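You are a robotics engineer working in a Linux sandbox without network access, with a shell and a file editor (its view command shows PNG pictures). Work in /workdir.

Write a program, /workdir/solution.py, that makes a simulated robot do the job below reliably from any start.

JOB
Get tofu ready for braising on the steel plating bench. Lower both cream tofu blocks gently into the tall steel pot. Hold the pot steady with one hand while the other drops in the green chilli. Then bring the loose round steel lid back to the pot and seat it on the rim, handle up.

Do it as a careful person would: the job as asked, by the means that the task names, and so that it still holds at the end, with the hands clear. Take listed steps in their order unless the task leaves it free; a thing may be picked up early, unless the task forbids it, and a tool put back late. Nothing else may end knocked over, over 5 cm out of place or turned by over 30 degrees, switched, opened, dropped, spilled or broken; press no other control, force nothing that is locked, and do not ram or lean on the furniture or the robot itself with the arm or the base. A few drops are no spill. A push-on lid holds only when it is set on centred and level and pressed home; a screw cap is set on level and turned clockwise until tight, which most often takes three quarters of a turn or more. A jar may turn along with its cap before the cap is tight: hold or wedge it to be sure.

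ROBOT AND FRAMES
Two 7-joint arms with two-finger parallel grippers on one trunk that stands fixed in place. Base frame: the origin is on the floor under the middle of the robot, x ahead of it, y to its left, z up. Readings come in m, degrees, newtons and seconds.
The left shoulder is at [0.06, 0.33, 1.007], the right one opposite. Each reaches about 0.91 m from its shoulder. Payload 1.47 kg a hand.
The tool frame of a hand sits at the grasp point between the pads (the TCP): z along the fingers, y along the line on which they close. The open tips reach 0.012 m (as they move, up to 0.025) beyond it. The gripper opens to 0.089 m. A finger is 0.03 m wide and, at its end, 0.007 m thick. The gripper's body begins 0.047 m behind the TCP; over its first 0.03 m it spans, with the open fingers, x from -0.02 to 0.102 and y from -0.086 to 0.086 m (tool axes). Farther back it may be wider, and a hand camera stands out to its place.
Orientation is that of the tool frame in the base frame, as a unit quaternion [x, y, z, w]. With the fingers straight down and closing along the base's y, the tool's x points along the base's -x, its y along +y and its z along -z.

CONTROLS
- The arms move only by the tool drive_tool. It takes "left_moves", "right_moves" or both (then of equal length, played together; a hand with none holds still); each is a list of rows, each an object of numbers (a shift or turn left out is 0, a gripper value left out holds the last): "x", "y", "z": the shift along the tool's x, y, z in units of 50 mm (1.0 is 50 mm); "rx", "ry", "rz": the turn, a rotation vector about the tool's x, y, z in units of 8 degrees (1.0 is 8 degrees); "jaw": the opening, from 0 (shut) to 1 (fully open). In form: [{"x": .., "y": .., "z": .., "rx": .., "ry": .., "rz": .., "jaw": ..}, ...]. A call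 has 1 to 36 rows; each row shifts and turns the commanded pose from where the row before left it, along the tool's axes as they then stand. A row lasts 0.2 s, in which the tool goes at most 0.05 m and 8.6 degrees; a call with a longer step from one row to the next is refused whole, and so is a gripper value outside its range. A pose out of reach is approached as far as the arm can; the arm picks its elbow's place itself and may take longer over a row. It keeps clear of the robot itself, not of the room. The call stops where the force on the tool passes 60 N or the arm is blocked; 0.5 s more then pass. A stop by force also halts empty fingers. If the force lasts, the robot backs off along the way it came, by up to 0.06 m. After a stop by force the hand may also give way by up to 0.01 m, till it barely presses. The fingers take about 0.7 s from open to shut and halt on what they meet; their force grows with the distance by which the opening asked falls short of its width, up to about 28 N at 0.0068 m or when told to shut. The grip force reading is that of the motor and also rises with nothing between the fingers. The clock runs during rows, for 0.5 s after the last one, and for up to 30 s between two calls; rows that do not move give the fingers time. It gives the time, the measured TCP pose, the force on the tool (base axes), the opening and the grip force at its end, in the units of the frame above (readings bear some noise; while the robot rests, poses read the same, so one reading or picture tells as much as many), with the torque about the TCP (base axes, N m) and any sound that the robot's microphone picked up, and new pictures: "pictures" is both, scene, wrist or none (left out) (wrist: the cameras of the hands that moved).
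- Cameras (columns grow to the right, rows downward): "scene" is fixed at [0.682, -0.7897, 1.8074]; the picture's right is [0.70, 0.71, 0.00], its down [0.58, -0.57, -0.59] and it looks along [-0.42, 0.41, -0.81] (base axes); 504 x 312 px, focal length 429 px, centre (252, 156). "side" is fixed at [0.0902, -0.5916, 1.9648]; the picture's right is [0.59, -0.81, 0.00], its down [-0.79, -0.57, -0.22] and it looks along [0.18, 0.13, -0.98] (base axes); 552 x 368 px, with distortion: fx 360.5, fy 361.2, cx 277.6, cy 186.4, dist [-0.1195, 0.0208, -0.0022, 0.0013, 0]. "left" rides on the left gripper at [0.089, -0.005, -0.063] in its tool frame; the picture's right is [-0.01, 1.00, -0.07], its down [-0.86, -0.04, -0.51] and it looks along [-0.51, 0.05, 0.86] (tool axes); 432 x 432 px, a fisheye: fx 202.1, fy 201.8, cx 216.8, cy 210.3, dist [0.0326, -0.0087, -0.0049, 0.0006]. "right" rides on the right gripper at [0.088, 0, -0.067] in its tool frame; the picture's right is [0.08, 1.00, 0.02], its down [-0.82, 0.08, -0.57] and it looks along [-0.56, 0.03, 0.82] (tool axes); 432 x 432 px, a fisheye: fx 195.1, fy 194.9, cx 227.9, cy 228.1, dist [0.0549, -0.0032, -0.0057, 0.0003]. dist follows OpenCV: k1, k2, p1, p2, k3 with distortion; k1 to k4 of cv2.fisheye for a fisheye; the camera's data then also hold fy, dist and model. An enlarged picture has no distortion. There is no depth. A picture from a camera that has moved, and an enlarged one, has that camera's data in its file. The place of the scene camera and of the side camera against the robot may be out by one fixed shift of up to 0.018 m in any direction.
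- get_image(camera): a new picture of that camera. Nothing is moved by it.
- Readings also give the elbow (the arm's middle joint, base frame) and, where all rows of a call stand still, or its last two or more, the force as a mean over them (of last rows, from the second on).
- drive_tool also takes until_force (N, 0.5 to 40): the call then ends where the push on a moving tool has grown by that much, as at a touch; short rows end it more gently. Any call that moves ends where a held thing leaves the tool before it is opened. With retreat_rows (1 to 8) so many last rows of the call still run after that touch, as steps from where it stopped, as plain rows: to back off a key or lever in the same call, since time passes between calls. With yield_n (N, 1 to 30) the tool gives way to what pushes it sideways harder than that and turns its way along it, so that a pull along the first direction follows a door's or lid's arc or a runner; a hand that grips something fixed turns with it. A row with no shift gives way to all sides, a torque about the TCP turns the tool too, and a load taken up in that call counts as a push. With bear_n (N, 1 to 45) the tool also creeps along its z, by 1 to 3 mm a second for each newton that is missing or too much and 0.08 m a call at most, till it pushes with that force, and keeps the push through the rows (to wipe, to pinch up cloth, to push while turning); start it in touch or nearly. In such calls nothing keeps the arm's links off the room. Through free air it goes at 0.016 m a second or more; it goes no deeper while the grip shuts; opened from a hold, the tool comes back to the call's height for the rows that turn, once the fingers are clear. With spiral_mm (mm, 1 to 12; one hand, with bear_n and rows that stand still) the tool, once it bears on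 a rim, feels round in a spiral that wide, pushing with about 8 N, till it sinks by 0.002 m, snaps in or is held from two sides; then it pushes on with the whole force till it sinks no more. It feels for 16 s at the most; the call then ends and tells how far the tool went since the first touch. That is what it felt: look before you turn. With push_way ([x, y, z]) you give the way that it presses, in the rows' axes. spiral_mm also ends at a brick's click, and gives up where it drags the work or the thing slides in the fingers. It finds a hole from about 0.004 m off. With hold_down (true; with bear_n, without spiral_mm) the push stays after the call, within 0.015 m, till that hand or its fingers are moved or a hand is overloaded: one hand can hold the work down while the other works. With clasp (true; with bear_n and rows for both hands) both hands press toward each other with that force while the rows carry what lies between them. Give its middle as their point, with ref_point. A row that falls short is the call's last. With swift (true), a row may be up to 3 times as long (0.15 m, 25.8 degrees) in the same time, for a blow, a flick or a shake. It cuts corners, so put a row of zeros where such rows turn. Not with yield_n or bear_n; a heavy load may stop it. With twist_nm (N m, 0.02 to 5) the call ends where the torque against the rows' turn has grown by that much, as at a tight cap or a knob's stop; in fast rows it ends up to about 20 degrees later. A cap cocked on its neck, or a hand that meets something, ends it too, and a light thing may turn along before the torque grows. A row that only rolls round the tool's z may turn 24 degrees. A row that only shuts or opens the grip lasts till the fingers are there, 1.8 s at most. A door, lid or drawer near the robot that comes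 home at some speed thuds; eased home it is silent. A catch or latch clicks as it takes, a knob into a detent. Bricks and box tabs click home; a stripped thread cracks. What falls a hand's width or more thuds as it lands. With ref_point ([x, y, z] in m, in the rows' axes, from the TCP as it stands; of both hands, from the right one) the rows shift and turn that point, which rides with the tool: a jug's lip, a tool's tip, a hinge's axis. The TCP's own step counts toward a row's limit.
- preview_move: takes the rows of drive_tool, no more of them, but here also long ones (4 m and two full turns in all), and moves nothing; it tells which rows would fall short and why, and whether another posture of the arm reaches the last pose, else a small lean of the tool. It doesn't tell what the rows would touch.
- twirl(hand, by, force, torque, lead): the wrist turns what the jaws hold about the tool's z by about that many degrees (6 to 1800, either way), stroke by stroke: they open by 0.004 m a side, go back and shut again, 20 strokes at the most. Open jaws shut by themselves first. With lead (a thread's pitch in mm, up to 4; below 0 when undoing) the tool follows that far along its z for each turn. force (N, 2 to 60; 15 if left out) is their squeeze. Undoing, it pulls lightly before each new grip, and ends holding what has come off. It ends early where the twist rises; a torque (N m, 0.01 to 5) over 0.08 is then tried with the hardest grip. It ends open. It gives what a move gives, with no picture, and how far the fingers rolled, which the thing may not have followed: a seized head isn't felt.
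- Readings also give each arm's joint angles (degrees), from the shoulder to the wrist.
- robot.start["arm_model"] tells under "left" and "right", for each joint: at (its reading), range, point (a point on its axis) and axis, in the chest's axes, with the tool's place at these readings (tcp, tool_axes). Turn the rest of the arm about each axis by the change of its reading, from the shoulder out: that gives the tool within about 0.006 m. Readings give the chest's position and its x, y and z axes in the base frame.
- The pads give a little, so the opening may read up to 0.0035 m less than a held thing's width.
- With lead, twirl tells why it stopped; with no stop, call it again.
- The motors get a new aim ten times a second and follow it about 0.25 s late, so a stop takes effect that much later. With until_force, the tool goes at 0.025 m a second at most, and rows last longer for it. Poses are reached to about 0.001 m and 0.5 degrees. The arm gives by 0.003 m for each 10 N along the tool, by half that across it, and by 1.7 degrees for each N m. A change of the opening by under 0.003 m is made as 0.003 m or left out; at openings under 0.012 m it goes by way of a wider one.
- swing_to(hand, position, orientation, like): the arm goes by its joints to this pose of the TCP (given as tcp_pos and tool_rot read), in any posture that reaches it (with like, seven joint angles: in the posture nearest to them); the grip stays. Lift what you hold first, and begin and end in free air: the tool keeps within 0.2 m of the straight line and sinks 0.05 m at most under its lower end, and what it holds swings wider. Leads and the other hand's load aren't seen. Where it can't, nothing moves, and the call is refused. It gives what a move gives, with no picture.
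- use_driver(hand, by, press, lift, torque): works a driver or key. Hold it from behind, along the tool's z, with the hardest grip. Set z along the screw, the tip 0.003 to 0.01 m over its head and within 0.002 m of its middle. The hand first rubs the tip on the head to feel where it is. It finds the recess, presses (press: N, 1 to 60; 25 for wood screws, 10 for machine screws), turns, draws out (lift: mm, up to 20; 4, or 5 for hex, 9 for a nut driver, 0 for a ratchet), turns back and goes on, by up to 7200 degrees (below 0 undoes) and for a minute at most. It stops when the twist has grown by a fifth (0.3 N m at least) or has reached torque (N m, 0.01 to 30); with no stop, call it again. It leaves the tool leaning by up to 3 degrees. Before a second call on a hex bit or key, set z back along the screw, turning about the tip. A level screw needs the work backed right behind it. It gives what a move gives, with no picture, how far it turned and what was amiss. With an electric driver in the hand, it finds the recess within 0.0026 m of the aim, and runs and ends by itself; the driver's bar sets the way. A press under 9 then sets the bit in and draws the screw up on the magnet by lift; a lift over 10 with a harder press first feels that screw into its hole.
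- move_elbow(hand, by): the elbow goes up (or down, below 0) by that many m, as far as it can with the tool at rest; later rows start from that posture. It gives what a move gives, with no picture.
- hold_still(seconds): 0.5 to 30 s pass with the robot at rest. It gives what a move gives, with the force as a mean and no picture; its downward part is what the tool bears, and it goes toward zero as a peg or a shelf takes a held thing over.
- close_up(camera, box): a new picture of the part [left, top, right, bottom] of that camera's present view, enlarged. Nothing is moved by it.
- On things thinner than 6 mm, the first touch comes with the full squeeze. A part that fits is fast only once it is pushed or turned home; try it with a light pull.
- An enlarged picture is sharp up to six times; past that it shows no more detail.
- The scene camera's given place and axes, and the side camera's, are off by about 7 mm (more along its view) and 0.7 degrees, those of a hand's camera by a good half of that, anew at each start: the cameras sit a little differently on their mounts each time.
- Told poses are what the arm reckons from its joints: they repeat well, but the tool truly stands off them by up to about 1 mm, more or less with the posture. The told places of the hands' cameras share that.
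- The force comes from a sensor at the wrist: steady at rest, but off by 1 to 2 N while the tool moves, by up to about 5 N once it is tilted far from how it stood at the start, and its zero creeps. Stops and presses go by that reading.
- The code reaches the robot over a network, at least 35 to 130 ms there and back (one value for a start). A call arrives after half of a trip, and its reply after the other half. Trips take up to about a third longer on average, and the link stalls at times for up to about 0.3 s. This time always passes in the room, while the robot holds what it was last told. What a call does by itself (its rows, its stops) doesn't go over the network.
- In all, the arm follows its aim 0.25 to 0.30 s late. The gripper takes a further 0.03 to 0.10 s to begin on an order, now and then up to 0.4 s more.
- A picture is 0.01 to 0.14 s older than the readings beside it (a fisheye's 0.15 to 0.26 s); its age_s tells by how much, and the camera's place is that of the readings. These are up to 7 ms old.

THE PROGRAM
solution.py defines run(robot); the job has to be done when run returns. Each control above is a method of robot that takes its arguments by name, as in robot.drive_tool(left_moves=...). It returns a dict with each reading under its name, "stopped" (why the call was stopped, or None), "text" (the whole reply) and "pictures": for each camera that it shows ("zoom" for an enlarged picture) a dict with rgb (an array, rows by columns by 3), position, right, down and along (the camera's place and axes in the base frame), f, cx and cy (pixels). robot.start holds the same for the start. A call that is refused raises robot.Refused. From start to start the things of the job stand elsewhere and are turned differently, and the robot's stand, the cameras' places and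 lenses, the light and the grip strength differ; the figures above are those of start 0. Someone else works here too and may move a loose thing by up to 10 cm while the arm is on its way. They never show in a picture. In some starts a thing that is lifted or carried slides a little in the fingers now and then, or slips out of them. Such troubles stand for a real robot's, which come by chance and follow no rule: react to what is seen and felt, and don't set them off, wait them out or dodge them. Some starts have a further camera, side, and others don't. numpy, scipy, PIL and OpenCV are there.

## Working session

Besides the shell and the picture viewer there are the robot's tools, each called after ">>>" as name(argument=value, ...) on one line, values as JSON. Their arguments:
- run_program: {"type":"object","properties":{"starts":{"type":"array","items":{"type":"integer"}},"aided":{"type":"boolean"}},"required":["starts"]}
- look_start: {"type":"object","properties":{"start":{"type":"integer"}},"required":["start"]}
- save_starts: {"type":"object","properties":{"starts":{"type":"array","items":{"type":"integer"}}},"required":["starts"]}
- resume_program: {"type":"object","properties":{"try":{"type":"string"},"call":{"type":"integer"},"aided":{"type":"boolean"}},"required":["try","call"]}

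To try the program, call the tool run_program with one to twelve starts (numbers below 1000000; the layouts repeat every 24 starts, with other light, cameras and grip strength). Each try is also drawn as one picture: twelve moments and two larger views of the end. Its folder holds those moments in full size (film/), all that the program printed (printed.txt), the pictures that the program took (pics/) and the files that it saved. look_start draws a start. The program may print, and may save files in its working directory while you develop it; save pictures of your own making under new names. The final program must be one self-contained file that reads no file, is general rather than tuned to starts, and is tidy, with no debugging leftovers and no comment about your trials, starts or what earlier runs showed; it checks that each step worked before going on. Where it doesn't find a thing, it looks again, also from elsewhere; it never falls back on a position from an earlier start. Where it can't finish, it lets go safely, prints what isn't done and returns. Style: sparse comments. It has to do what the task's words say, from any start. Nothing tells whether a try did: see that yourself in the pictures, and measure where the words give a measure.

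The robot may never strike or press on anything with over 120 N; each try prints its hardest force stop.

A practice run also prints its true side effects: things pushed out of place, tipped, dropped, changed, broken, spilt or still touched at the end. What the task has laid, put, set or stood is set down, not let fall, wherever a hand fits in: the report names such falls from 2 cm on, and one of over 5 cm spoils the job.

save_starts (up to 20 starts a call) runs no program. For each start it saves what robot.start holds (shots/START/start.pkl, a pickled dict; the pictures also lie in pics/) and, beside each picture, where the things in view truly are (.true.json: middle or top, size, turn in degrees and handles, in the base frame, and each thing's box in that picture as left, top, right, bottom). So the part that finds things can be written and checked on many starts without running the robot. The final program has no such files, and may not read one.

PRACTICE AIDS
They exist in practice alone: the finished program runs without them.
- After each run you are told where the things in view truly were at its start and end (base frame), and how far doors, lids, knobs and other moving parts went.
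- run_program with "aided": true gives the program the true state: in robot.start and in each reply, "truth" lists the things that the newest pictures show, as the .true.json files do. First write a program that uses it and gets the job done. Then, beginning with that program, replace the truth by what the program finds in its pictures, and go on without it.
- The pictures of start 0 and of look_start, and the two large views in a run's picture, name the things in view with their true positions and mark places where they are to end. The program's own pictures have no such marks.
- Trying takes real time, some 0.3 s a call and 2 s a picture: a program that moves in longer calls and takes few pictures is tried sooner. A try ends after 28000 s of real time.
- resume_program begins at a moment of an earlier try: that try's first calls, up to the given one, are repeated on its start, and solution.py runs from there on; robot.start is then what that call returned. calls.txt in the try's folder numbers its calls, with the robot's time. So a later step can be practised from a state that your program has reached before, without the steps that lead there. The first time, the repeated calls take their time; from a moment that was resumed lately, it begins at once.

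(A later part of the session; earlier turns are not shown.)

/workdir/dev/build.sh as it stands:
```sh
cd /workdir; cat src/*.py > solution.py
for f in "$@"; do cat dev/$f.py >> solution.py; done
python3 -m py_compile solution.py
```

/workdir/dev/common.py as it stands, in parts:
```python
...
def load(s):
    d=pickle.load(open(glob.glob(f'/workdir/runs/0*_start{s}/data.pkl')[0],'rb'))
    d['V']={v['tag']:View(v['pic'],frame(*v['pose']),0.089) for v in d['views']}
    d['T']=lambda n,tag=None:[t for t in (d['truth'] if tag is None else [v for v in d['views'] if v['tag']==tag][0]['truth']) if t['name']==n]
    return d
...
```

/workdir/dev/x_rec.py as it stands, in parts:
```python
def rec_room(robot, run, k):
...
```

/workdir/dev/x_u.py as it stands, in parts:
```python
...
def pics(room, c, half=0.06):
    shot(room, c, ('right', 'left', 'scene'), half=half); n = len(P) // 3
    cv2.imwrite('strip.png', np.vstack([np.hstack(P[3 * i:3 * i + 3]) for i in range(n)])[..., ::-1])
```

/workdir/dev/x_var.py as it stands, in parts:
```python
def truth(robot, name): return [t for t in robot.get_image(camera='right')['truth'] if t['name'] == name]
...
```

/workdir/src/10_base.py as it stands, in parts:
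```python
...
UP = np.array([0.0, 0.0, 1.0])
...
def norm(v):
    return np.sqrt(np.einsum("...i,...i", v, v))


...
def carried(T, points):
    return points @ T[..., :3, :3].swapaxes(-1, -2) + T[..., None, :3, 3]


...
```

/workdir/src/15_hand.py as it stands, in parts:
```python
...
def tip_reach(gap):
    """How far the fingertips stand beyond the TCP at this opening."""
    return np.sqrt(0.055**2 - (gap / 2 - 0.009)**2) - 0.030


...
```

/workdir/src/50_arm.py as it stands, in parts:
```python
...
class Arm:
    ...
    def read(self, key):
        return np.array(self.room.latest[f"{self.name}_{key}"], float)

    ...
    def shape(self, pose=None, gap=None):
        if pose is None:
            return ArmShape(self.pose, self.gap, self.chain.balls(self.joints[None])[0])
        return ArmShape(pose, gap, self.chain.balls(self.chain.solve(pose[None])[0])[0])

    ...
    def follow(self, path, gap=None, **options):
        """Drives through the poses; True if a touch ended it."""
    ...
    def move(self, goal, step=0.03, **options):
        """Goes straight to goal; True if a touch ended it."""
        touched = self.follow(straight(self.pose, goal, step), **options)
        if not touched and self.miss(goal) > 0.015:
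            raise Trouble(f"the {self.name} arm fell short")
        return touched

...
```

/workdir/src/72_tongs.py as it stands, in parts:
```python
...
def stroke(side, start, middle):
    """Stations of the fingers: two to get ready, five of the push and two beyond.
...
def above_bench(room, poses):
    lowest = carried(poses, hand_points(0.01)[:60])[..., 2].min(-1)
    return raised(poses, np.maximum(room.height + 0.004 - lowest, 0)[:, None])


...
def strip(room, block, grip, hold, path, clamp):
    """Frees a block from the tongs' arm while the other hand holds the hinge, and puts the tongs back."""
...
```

View /workdir/v/a.png

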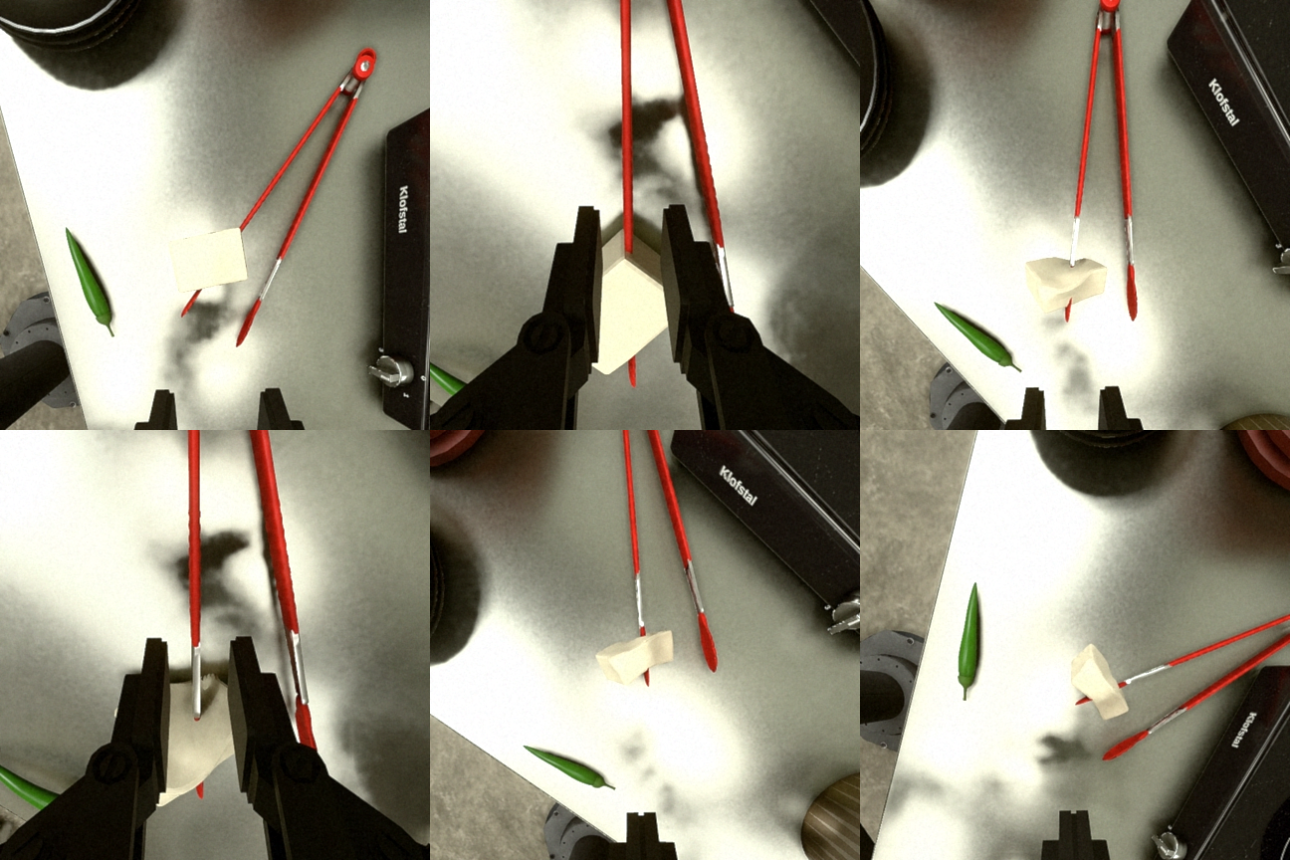

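```bash
cd /workdir; for a in 117_start217 115_start193 120_start264 120_start276 118_start257 118_start243 118_start238; do echo $a; grep "skewer" runs/$a/log.txt | tail -8 | head -1;  grep "shed\|strip/move\|strip/jaw" runs/$a/log.txt | tail -16 | sed 's/advance\/strip\///; s/ q\[[^]]*\]//; s/\(\.[0-9][0-9][0-9]\)[0-9]/\1/g; s/\b0\././g; s/ [0-9]*s / /; s/, /,/g; s/shed\///' | cut -c1-90; done
```

```text
117_start217
   skewer [ 0.015 -1.     0.166  0.232]
116 move r[.665,-.205,.943] F[-.2,-.1,-3.9] g3.9/19.2 
120 jaw l[.705,-.153,1.005] F[-.1,.4,.2] g17.9/21.3 
121 jaw r[.665,-.205,.943] F[-.4,.1,-2.0] g9.9/.1 
123 push_off/move r[.654,-.231,.971] F[-.4,.3,-1.6] g9.9/.0 
124 push_off/move r[.631,-.266,.916] F[-.3,.1,-1.2] g9.9/.1 
125 push_off r[.652,-.219,.878] F[-.3,.4,-1.4] g9.9/.0 
126 wipe/move l[.726,-.12,1.056] F[-.2,-.1,-.7] g17.9/21.0 
115_start193
   skewer [ 0.015 -1.     0.17   0.238]
112 move r[.664,-.206,.942] F[-1.3,.2,-5.0] g4.0/24.8 
116 jaw l[.705,-.154,1.005] F[.0,.2,-.2] g17.9/26.6 
117 jaw r[.664,-.206,.942] F[-1.3,.2,-2.8] g10.0/.1 
119 push_off/move r[.655,-.232,.971] F[-.9,.3,-2.4] g10.0/.1 
120 push_off/move r[.632,-.266,.917] F[-.9,.6,-2.0] g10.0/.0 
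121 push_off r[.652,-.220,.879] F[-1.2,.5,-2.3] g9.2/.1 
122 wipe/move l[.726,-.120,1.057] F[.0,-.6,-1.5] g17.9/27.2 
120_start264
   skewer [ 0.0118 -1.      0.196   0.232 ]
152 move r[.514,-.402,.939] F[-1.1,.8,-3.5] g4.1/25.8 
156 jaw l[.536,-.332,1.012] F[.4,-1.0,.5] g18.1/27.7 
157 jaw r[.514,-.402,.939] F[-1.1,.9,-1.4] g10.0/.0 
159 push_off/move r[.512,-.431,.967] F[-.7,1.0,-.9] g10.0/.2 
160 push_off/move r[.502,-.470,.912] F[-.8,.5,-1.3] g10.0/.1 
161 push_off r[.505,-.420,.875] F[-1.1,1.0,-.7] g10.0/.2 
162 wipe/move l[.544,-.302,1.054] F[.4,-.9,-.9] g18.1/27.8 
120_start276
   skewer [ 0.014 -1.     0.168  0.214]
148 move r[.440,-.433,.953] F[-.5,.0,-2.5] g4.0/18.8 
152 jaw l[.432,-.364,.994] F[-.6,-.9,-1.6] g17.9/21.5 
153 jaw r[.441,-.433,.953] F[-.1,-.3,-.1] g10.0/.0 
155 push_off/move r[.450,-.453,.988] F[.0,.1,-.9] g10.0/.1 
156 push_off/move r[.466,-.506,.937] F[-.2,.0,-.7] g10.0/.1 
157 push_off r[.449,-.468,.892] F[.0,-.3,-.1] g10.0/.0 
158 wipe/move l[.416,-.311,1.040] F[-1.5,.8,-4.7] g17.9/20.8 
118_start257
   skewer [ 0.0147 -1.      0.182   0.236 ]
113 move r[.650,-.217,.950] F[1.5,1.4,11.2] g4.1/26.2 
117 jaw l[.698,-.161,1.021] F[-2.2,.4,2.6] g19.2/27.8 
118 jaw r[.652,-.214,.948] F[2.5,.6,-.7] g10.0/.0 
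120 push_off/move r[.631,-.247,.962] F[2.5,.2,-.8] g10.0/.0 
121 push_off/move r[.614,-.268,.925] F[2.3,.6,-.6] g10.0/.0 
122 push_off r[.638,-.226,.887] F[1.4,-.8,.1] g10.0/.0 
123 wipe/move l[.722,-.133,1.067] F[.0,.3,-1.6] g18.1/28.2 
118_start243
   skewer [ 0.015 -1.     0.194  0.262]
137 jaw l[.539,-.135,.998] F[-.9,.4,.0] g17.9/23.4 
138 jaw r[.556,-.222,.924] F[.4,.2,-.1] g9.9/.2 
140 push_back/move r[.567,-.246,.955] F[.3,.5,.0] g16.0/.1 
141 push_back/move l[.523,-.085,1.053] F[-.2,.2,-2.4] g17.9/23.6 
142 push_back r[.569,-.272,.857] F[.3,.2,.0] g16.0/.2 
143 push_back/feel/move l[.538,-.130,1.004] F[-.2,.2,-2.7] g17.9/24.2 TOUCH
144 push_back/feel/move l[.539,-.135,.998] F[-.4,1.5,-.7] g17.9/24.3 
145 push_back/move l[.536,-.130,1.004] F[-.5,-.1,-2.5] g17.9/23.4 
146 push_back/move r[.588,-.307,.892] F[.3,.3,-.2] g16.0/.0 
147 push_back/move r[.568,-.245,.955] F[.0,.2,-.3] g9.9/.0 
148 push_back/move l[.538,-.135,.998] F[-.2,.1,-2.5] g17.9/23.8 
149 push_off/move r[.568,-.245,.955] F[.2,.5,.1] g9.9/.1 
150 push_off/move r[.576,-.274,.924] F[.4,.4,.2] g9.9/.1 
151 push_off r[.562,-.246,.894] F[7.3,-16.5,19.2] g13.6/8.6 
152 push_off r[.548,-.217,.868] F[.3,.1,1.6] g9.9/.3 the held thing left the tool
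153 wipe/move l[.529,-.095,1.028] F[21.5,-24.8,-33.3] g17.9/24.3 
118_start238
   skewer [ 0.015 -1.     0.166  0.222]
197 move r[.571,-.308,.958] F[-1.0,-1.4,-2.6] g3.9/25.7 
201 jaw l[.578,-.242,1.002] F[-.3,.5,-.2] g17.9/28.0 
202 jaw r[.571,-.308,.957] F[-.5,-1.4,-.1] g9.9/.2 
204 push_off/move r[.575,-.325,.993] F[-.4,-.8,.1] g9.9/.2 
205 push_off/move r[.572,-.382,.933] F[-.6,-.8,.1] g9.9/.0 
206 push_off r[.567,-.336,.890] F[-.5,-2.7,4.9] g9.6/.1 
207 push_off r[.566,-.335,.889] F[-.8,-1.6,3.8] g9.6/.1 
208 push_off r[.566,-.331,.883] F[-.3,-.2,3.1] g9.9/.1 
209 wipe/move l[.581,-.195,1.052] F[.1,.4,-1.6] g17.9/27.8 
```

```bash
cd /workdir; for f in x_rec x_var x_u x_a x_all; do echo "## $f"; cat dev/$f.py | cut -c1-200; done
```

```text
## x_rec

def rec_room(robot, run, k):
    r = pickle.load(open(f'/workdir/runs/{run}/rec.pkl', 'rb')); sn = r['snaps'][k]
    room = Room(robot); room.height, room.mount = sn['height'], sn['mount']
    for name, v in sn['things']:
        t = globals()[name](**v)
        if name == 'Block': room.blocks.append(t)
        else: setattr(room, name.lower(), t)
    room.bench = Bench.__new__(Bench); vars(room.bench).update(r['bench'])
    room.near, room.far = sorted((room.near, room.far), key=lambda a: norm(a.chain.shoulder - room.pot.foot))
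    return room
## x_var

def truth(robot, name): return [t for t in robot.get_image(camera='right')['truth'] if t['name'] == name]
def report(room, hold, end):
    near = room.near
    along = unit((end - hold)[:3, 3])
    near.jaw(0.036)
    with contextlib.suppress(Trouble): near.move(raised(near.pose, 0.08), 0.02)
    t = min(truth(room.robot, 'tofu block'), key=lambda t: norm(np.array(t['centre']) - end[:3, 3]))
    c = np.array(t['centre']); k = np.array(t['corners']); d = c - end[:3, 3]; h = unit(along * [1, 1, 0])
    _print('landed %.3f %.3f' % (d @ h, d @ np.cross(UP, h)), 'sides', (1000 * norm(k - np.roll(k, 1, 0))).round(), 'top', t['top_z'])
    R = pointing_down(azimuth(end[:3, 0]), 15)
    with contextlib.suppress(Trouble): near.follow([frame(c + 0.25 * UP - R @ [0.088, 0, -0.065], R)])
    shot(room, c, half=0.065)
def _run(robot):
    room = Room(robot); near, far = room.near, room.far
    hold = near.pose
    r = pickle.load(open('/workdir/runs/040_start3/rec.pkl','rb'))
    end = next(path[-1] for name, q, path, _ in r['follows'] if name == 'right' and norm(path[-1][:3,3]-[0.51,-0.197,0.85]) < 0.01)
    variant(room, hold, end)
    report(room, hold, end)
P = []; V = {}
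def shot(room, target, cams=('right',), half=0.045):
    robot = room.robot
    for cam in cams:
        if True: V[cam] = View(robot.get_image(camera=cam)['pictures'][cam])
        v = V[cam]; c = v.project(target); r = max(v.f[0] * half / norm(target - v.position), 20)
        c = np.clip(c, r, np.array(v.rgb.shape[1::-1]) - r)
        im = robot.close_up(camera=cam, box=[int(c[0] - r), int(c[1] - r), int(c[0] + r), int(c[1] + r)])['pictures']['zoom']['rgb']
        h, w = im.shape[:2]; im = im[:, (w - h) // 2:(w + h) // 2]
        P.append(cv2.resize(im, (230, 230))); n = len(cams)
        if len(P) % n == 0: cv2.imwrite('strip.png', np.vstack([np.hstack(P[i::n]) for i in range(n)])[..., ::-1])
## x_u
def tongs_pose(run, n=0):
    r = pickle.load(open(f'/workdir/runs/{run}/rec.pkl', 'rb'))
    side = int(float([l for l in open(f'/workdir/runs/{run}/log.txt') if 'skewer' in l][0].replace('[', ' ').split()[2]))
    F = r['follows']; ks = [k for k in range(len(F) - 2) if [len(F[k + i][2]) for i in range(3)] == [5, 1, 2] and np.allclose(F[k][2][-1], F[k + 1][2][0])]
    p = F[ks[n]][2]; d = norm((p[1] - p[0])[:3, 3]) / np.hypot(1, 0.11)
    return p[0] @ inv(astride(side, 0.29 - 4 * d, -0.01, 10)), side
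def blk(room): return np.array(min(truth(room.robot, 'tofu block'), key=lambda t: norm(np.array(t['centre']) - room.near.pose[:3, 3]))['centre'])
def pics(room, c, half=0.06):
    shot(room, c, ('right', 'left', 'scene'), half=half); n = len(P) // 3
    cv2.imwrite('strip.png', np.vstack([np.hstack(P[3 * i:3 * i + 3]) for i in range(n)])[..., ::-1])
## x_a
def _run(robot):
    room = cached_room(robot) if 0 else Room(robot); near, far = room.near, room.far; room.height = 0.829
    r = pickle.load(open('/workdir/runs/104_start132/rec.pkl', 'rb')); F = r['follows']
    side = int(float([l for l in open('/workdir/runs/104_start132/log.txt') if 'skewer' in l][0].replace('[', ' ').split()[2]))
    k = next(k for k in range(len(F) - 2) if [len(F[k + i][2]) for i in range(3)] == [5, 1, 2] and np.allclose(F[k][2][-1], F[k + 1][2][0]))
    pose = F[k][2][0] @ inv(stroke(side, 0.15, 0.189)[2])
    pose = frame(far.pose[:3, 3] - [.490, -.363, .991]) @ pose
    out = [far.weight()]
    _wrap(Room, 'call', None, lambda *a, **k: 'push_off' in _where() and out.append('%.0f' % norm(near.read('ft_force'))))
    clamped = inv(far.pose) @ pose
    out.append(push_off(near, pose @ stroke(side, 0.26, 0.171)))
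    _print(*out, far.weight(), blk(room))
    pics(room, blk(room), 0.08)
## x_all

def _run(robot):
    _snap0 = Room.snap; Room.snap = lambda s, *a: _snap0(s, *a) if a[-1] is s.far else [None, None]; Room.agrees = lambda s, *a: True; Room.glance = lambda s, *a: False
    room = cached_room(robot); near, tongs = room.near, room.tongs
    block, first = sorted(room.blocks, key=lambda b: tongs.distance(b.middle)); F = []; S = {}
    g = next(heapq.merge(*[grips(near, first, *plain_grips(first, w)) for w in (0, 1)], key=lambda g: g.cost))
    pick(room, first, g, g.width - SQUEEZES[3:]); lift(near)
    near.travel(*[frame(room.pot.rim + 0.07 * UP, pointing_down(y, 10)) for y in azimuth(near.pose[:3, 0]) * np.array([1, .5, 0])]); let_go(near, g.opening); room.blocks = [block]
    def note(r, x, room, *a, **k):
        if 'push_' in _where(): F.append('%.0f' % norm(near.read('ft_force')))
    def begin(arm, path): S.update(ahead=unit(-path[0, :3, 0] * [1, 1, 0]), end=path[-3, :3, 3]); F.append('t%.0f' % np.degrees(np.arcsin(path[0, 2, 0])))
    _wrap(Room, 'call', None, note); _wrap(globals(), 'push_off', begin)
    _wrap(Arm, 'weight', None, lambda r, x, a: F.append('%s%.2f' % ('nf'[a is room.far], r)))
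    room.homes[tongs] = tongs.pose
    plan = best_strip(room, block)
    if not plan or plan[0] > CRAMPED:
        Room.locate = lambda *a: None; make_way(room, block, lambda: best_strip(room, block), plan[0] - 1.5 if plan else np.inf); plan = best_strip(room, block); F.append('way')
    F.append('c%.1f' % plan[0])
    try: strip(room, block, *plan[1:])
    except Trouble as e: F.append(str(e))
    near.travel(*few(room.lookouts(block.foot, 0.3, 0, 15), 9, '')[::2])
    t = min(truth(robot, 'tofu block'), key=lambda t: -norm(np.array(t['centre']) - room.pot.foot))
    c = np.array(t['centre']); k = np.array(t['corners']); d = c - S['end']; h = S['ahead']
    _print(' '.join(F), 'seen off %.3f' % norm((c - block.foot)[:2]), 'tongs off %.3f' % norm(tongs.middle - carried(room.homes[tongs], tongs.local(tongs.middle)[None])[0]), 'landed %.3f %.3f' % (d @ 
    shot(room, c, (near.name,), half=0.065)
```

```bash
cd /workdir; cat > dev/x_b.py <<'E'
def _run(robot):
    room = rec_room(robot, '120_start265', 101); near, far = room.near, room.far
    r = pickle.load(open('/workdir/runs/120_start265/rec.pkl', 'rb')); F = r['follows']
    p1 = next(p[-1] for n, q, p, _ in F if n == 'right' and norm(p[-1][:3, 3] - [.633, -.266, .916]) < .003)
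    side, middle = -1, 0.197
    pose = p1 @ inv(stroke(side, 0.15, middle)[1])
    def where(): return (1000 * carried(inv(pose), blk(room)[None])[0]).round()
    path = above_bench(room, pose @ stroke(side, 0.15, middle))
    _print('before', where(), [t for t in truth(robot, 'tofu block')][-1])
    pics(room, blk(room), 0.07)
    with contextlib.suppress(Trouble): near.follow(path[2:7])
    _print(near.read('ft_force'), near.gap, where())
    pics(room, blk(room), 0.07)
E
bash dev/build.sh hooks x_var x_rec x_u x_b
```

```text
(no output)
```

>>> resume_program(try="120_start265", call=481, aided=true)

```text
start 265: the program ran to its end; ended at 908 s after 18 calls; force stops 0; side effects: tongs tipped; tongs was pushed out of place; tongs is still touched; tongs/arm is still touched; tofu is still touched; picture: runs/121_start265/film.png
truly, at the start (base frame, m): tofu block middle [0.534, -0.345, 0.827]; soup pot middle [0.403, -0.518, 0.902], turned 144.0 degrees; tofu block middle [0.629, -0.252, 0.827]; chilli middle [0.536, -0.165, 0.822], turned -124.0 degrees; pot lid middle [0.159, -0.637, 0.832], turned 115.0 degrees
truly, at the end (base frame, m): tofu block middle [0.435, -0.5, 0.852]; soup pot middle [0.403, -0.518, 0.902], turned 144.0 degrees; tofu block middle [0.641, -0.222, 0.843]; chilli middle [0.536, -0.165, 0.822], turned -124.0 degrees; pot lid middle [0.159, -0.637, 0.832], turned 115.0 degrees; tongs middle [0.703, -0.209, 0.931], turned -112.0 degrees; side plate middle [0.762, -0.002, 0.847], turned -151.0 degrees; side plate middle [0.762, -0.002, 0.836], turned -9.0 degrees; side plate middle [0.763, -0.001, 0.825], turned -156.0 degrees; induction plate heat dial middle [0.652, -0.466, 0.849], turned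 to 210.0 degrees (shut 210.0, open 0.0); sizzle board middle [0.945, -0.114, 0.92], turned 155.0 degrees; sizzle board middle [0.944, -0.114, 0.896], turned 154.0 degrees; sizzle board middle [0.944, -0.115, 0.872], turned 154.0 degrees; sizzle board middle [0.944, -0.115, 0.848], turned 154.0 degrees; sizzle board middle [0.945, -0.114, 0.824], turned 154.0 degrees; microwave time dial middle [1.063, -0.162, 0.947], turned to 0.0 degrees (shut 0.0, open 330.0)
truly, parts that move: induction plate heat dial turns from 210 (shut) to 0 (open) degrees: 210 at the start, 210 to 210 on the way, 210 at the end; rice cooker lid latch turns from 0 (shut) to 20 (open) degrees: -0 at the start, -0 to -0 on the way, -0 at the end; rice cooker lid turns from 0 (shut) to 88 (open) degrees: -0 at the start, -0 to -0 on the way, -0 at the end; fan switch turns from 0 (shut) to 34 (open) degrees: -0 at the start, -0 to -0 on the way, -0 at the end; rice cook key slides from 0 (shut) to 4 (open) mm: -0 at the start, -0 to -0 on the way, -0 at the end; microwave time dial turns from 0 (shut) to 330 (open) degrees: 0 at the start, 0 to 0 on the way, 0 at the end
before [210. -37.  13.] {'name': 'tofu block', 'centre': [0.638, -0.227, 0.872], 'corners': [[0.616, -0.255, 0.85], [0.672, -0.251, 0.884], [0.661, -0.2, 0.896], [0.605, -0.203, 0.86]], 'top_z': 0.913}
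[0.8 0.1 3.1] 0.0092 [230. -36.  -9.]
```

```bash
cd /workdir; cp runs/121_start265/strip.png v/s121.png; cat > dev/x_b.py <<'E'
def _run(robot):
    room = rec_room(robot, '120_start265', 101); near, far = room.near, room.far
    r = pickle.load(open('/workdir/runs/120_start265/rec.pkl', 'rb')); F = r['follows']
    p1 = next(p[-1] for n, q, p, _ in F if n == 'right' and norm(p[-1][:3, 3] - [.633, -.266, .916]) < .003)
    side, middle = -1, 0.197
    pose = p1 @ inv(stroke(side, 0.15, middle)[1])
    def where(): return (1000 * carried(inv(pose), blk(room)[None])[0]).round(), (1000 * carried(inv(pose) @ near.pose, tip_reach(0.01) * UP[None])[0]).round()
    path = above_bench(room, pose @ stroke(side, 0.15, middle))
    def say(s): _print(s, near.read('ft_force'), far.read('ft_force'), near.gap, *where()); pics(room, blk(room), 0.07)
    say('jam')
    near.move(path[1], 0.015, gap=0.010)
    say('back')
    try: near.follow(path[2:7])
    except Trouble as e: _print(str(e)[:90])
    say('again')
E
bash dev/build.sh hooks x_var x_rec x_u x_b
```

```text
(no output)
```

>>> resume_program(try="120_start265", call=482, aided=true)

```text
start 265: the program ran to its end; ended at 911 s after 26 calls; force stops 1, the hardest at 67 N; side effects: tongs tipped; tongs was pushed out of place; tongs is still touched; tongs/arm is still touched; tofu is still touched; picture: runs/122_start265/film.png
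truly, at the start (base frame, m): tofu block middle [0.534, -0.345, 0.827]; soup pot middle [0.403, -0.518, 0.902], turned 144.0 degrees; tofu block middle [0.629, -0.252, 0.827]; chilli middle [0.536, -0.165, 0.822], turned -124.0 degrees; pot lid middle [0.159, -0.637, 0.832], turned 115.0 degrees
truly, at the end (base frame, m): tofu block middle [0.435, -0.5, 0.852]; soup pot middle [0.403, -0.518, 0.902], turned 144.0 degrees; tofu block middle [0.647, -0.229, 0.849]; chilli middle [0.536, -0.165, 0.822], turned -124.0 degrees; pot lid middle [0.159, -0.637, 0.832], turned 115.0 degrees; tongs middle [0.709, -0.204, 0.927], turned -111.0 degrees; side plate middle [0.762, -0.002, 0.847], turned -151.0 degrees; side plate middle [0.762, -0.002, 0.836], turned -9.0 degrees; side plate middle [0.763, -0.001, 0.825], turned -156.0 degrees; induction plate heat dial middle [0.652, -0.466, 0.849], turned to 210.0 degrees (shut 210.0, open 0.0); sizzle board middle [0.945, -0.114, 0.92], turned 155.0 degrees; sizzle board middle [0.944, -0.114, 0.896], turned 154.0 degrees; sizzle board middle [0.944, -0.115, 0.872], turned 154.0 degrees; sizzle board middle [0.944, -0.115, 0.848], turned 154.0 degrees; sizzle board middle [0.945, -0.114, 0.824], turned 154.0 degrees; microwave time dial middle [1.063, -0.162, 0.947], turned to 0.0 degrees (shut 0.0, open 330.0)
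truly, parts that move: induction plate heat dial turns from 210 (shut) to 0 (open) degrees: 210 at the start, 210 to 210 on the way, 210 at the end; microwave time dial turns from 0 (shut) to 330 (open) degrees: 0 at the start, 0 to 0 on the way, 0 at the end
jam [ 0.8  1.4 -0.7] [ 1.4 -0.7  1.4] 0.0148 [227. -28.   1.] [196. -22.  11.]
back [ 0.4 -0.3  0.7] [1.3 0.6 3.3] 0.0089 [226. -28.  -1.] [196. -25.  48.]
again [ 0.7 -3.   4.6] [1.3 1.5 2.9] 0.0092 [228. -28.  -2.] [197. -23. -15.]
```

```bash
cd /workdir; python3 -c "
import cv2,numpy as np
a=cv2.imread('v/s121.png'); b=cv2.imread('runs/122_start265/strip.png')
a=np.vstack([a,np.zeros((b.shape[0]-a.shape[0],a.shape[1],3),np.uint8)])
cv2.imwrite('v/a.png',np.hstack([a,b]))"
```

```text
(no output)
```

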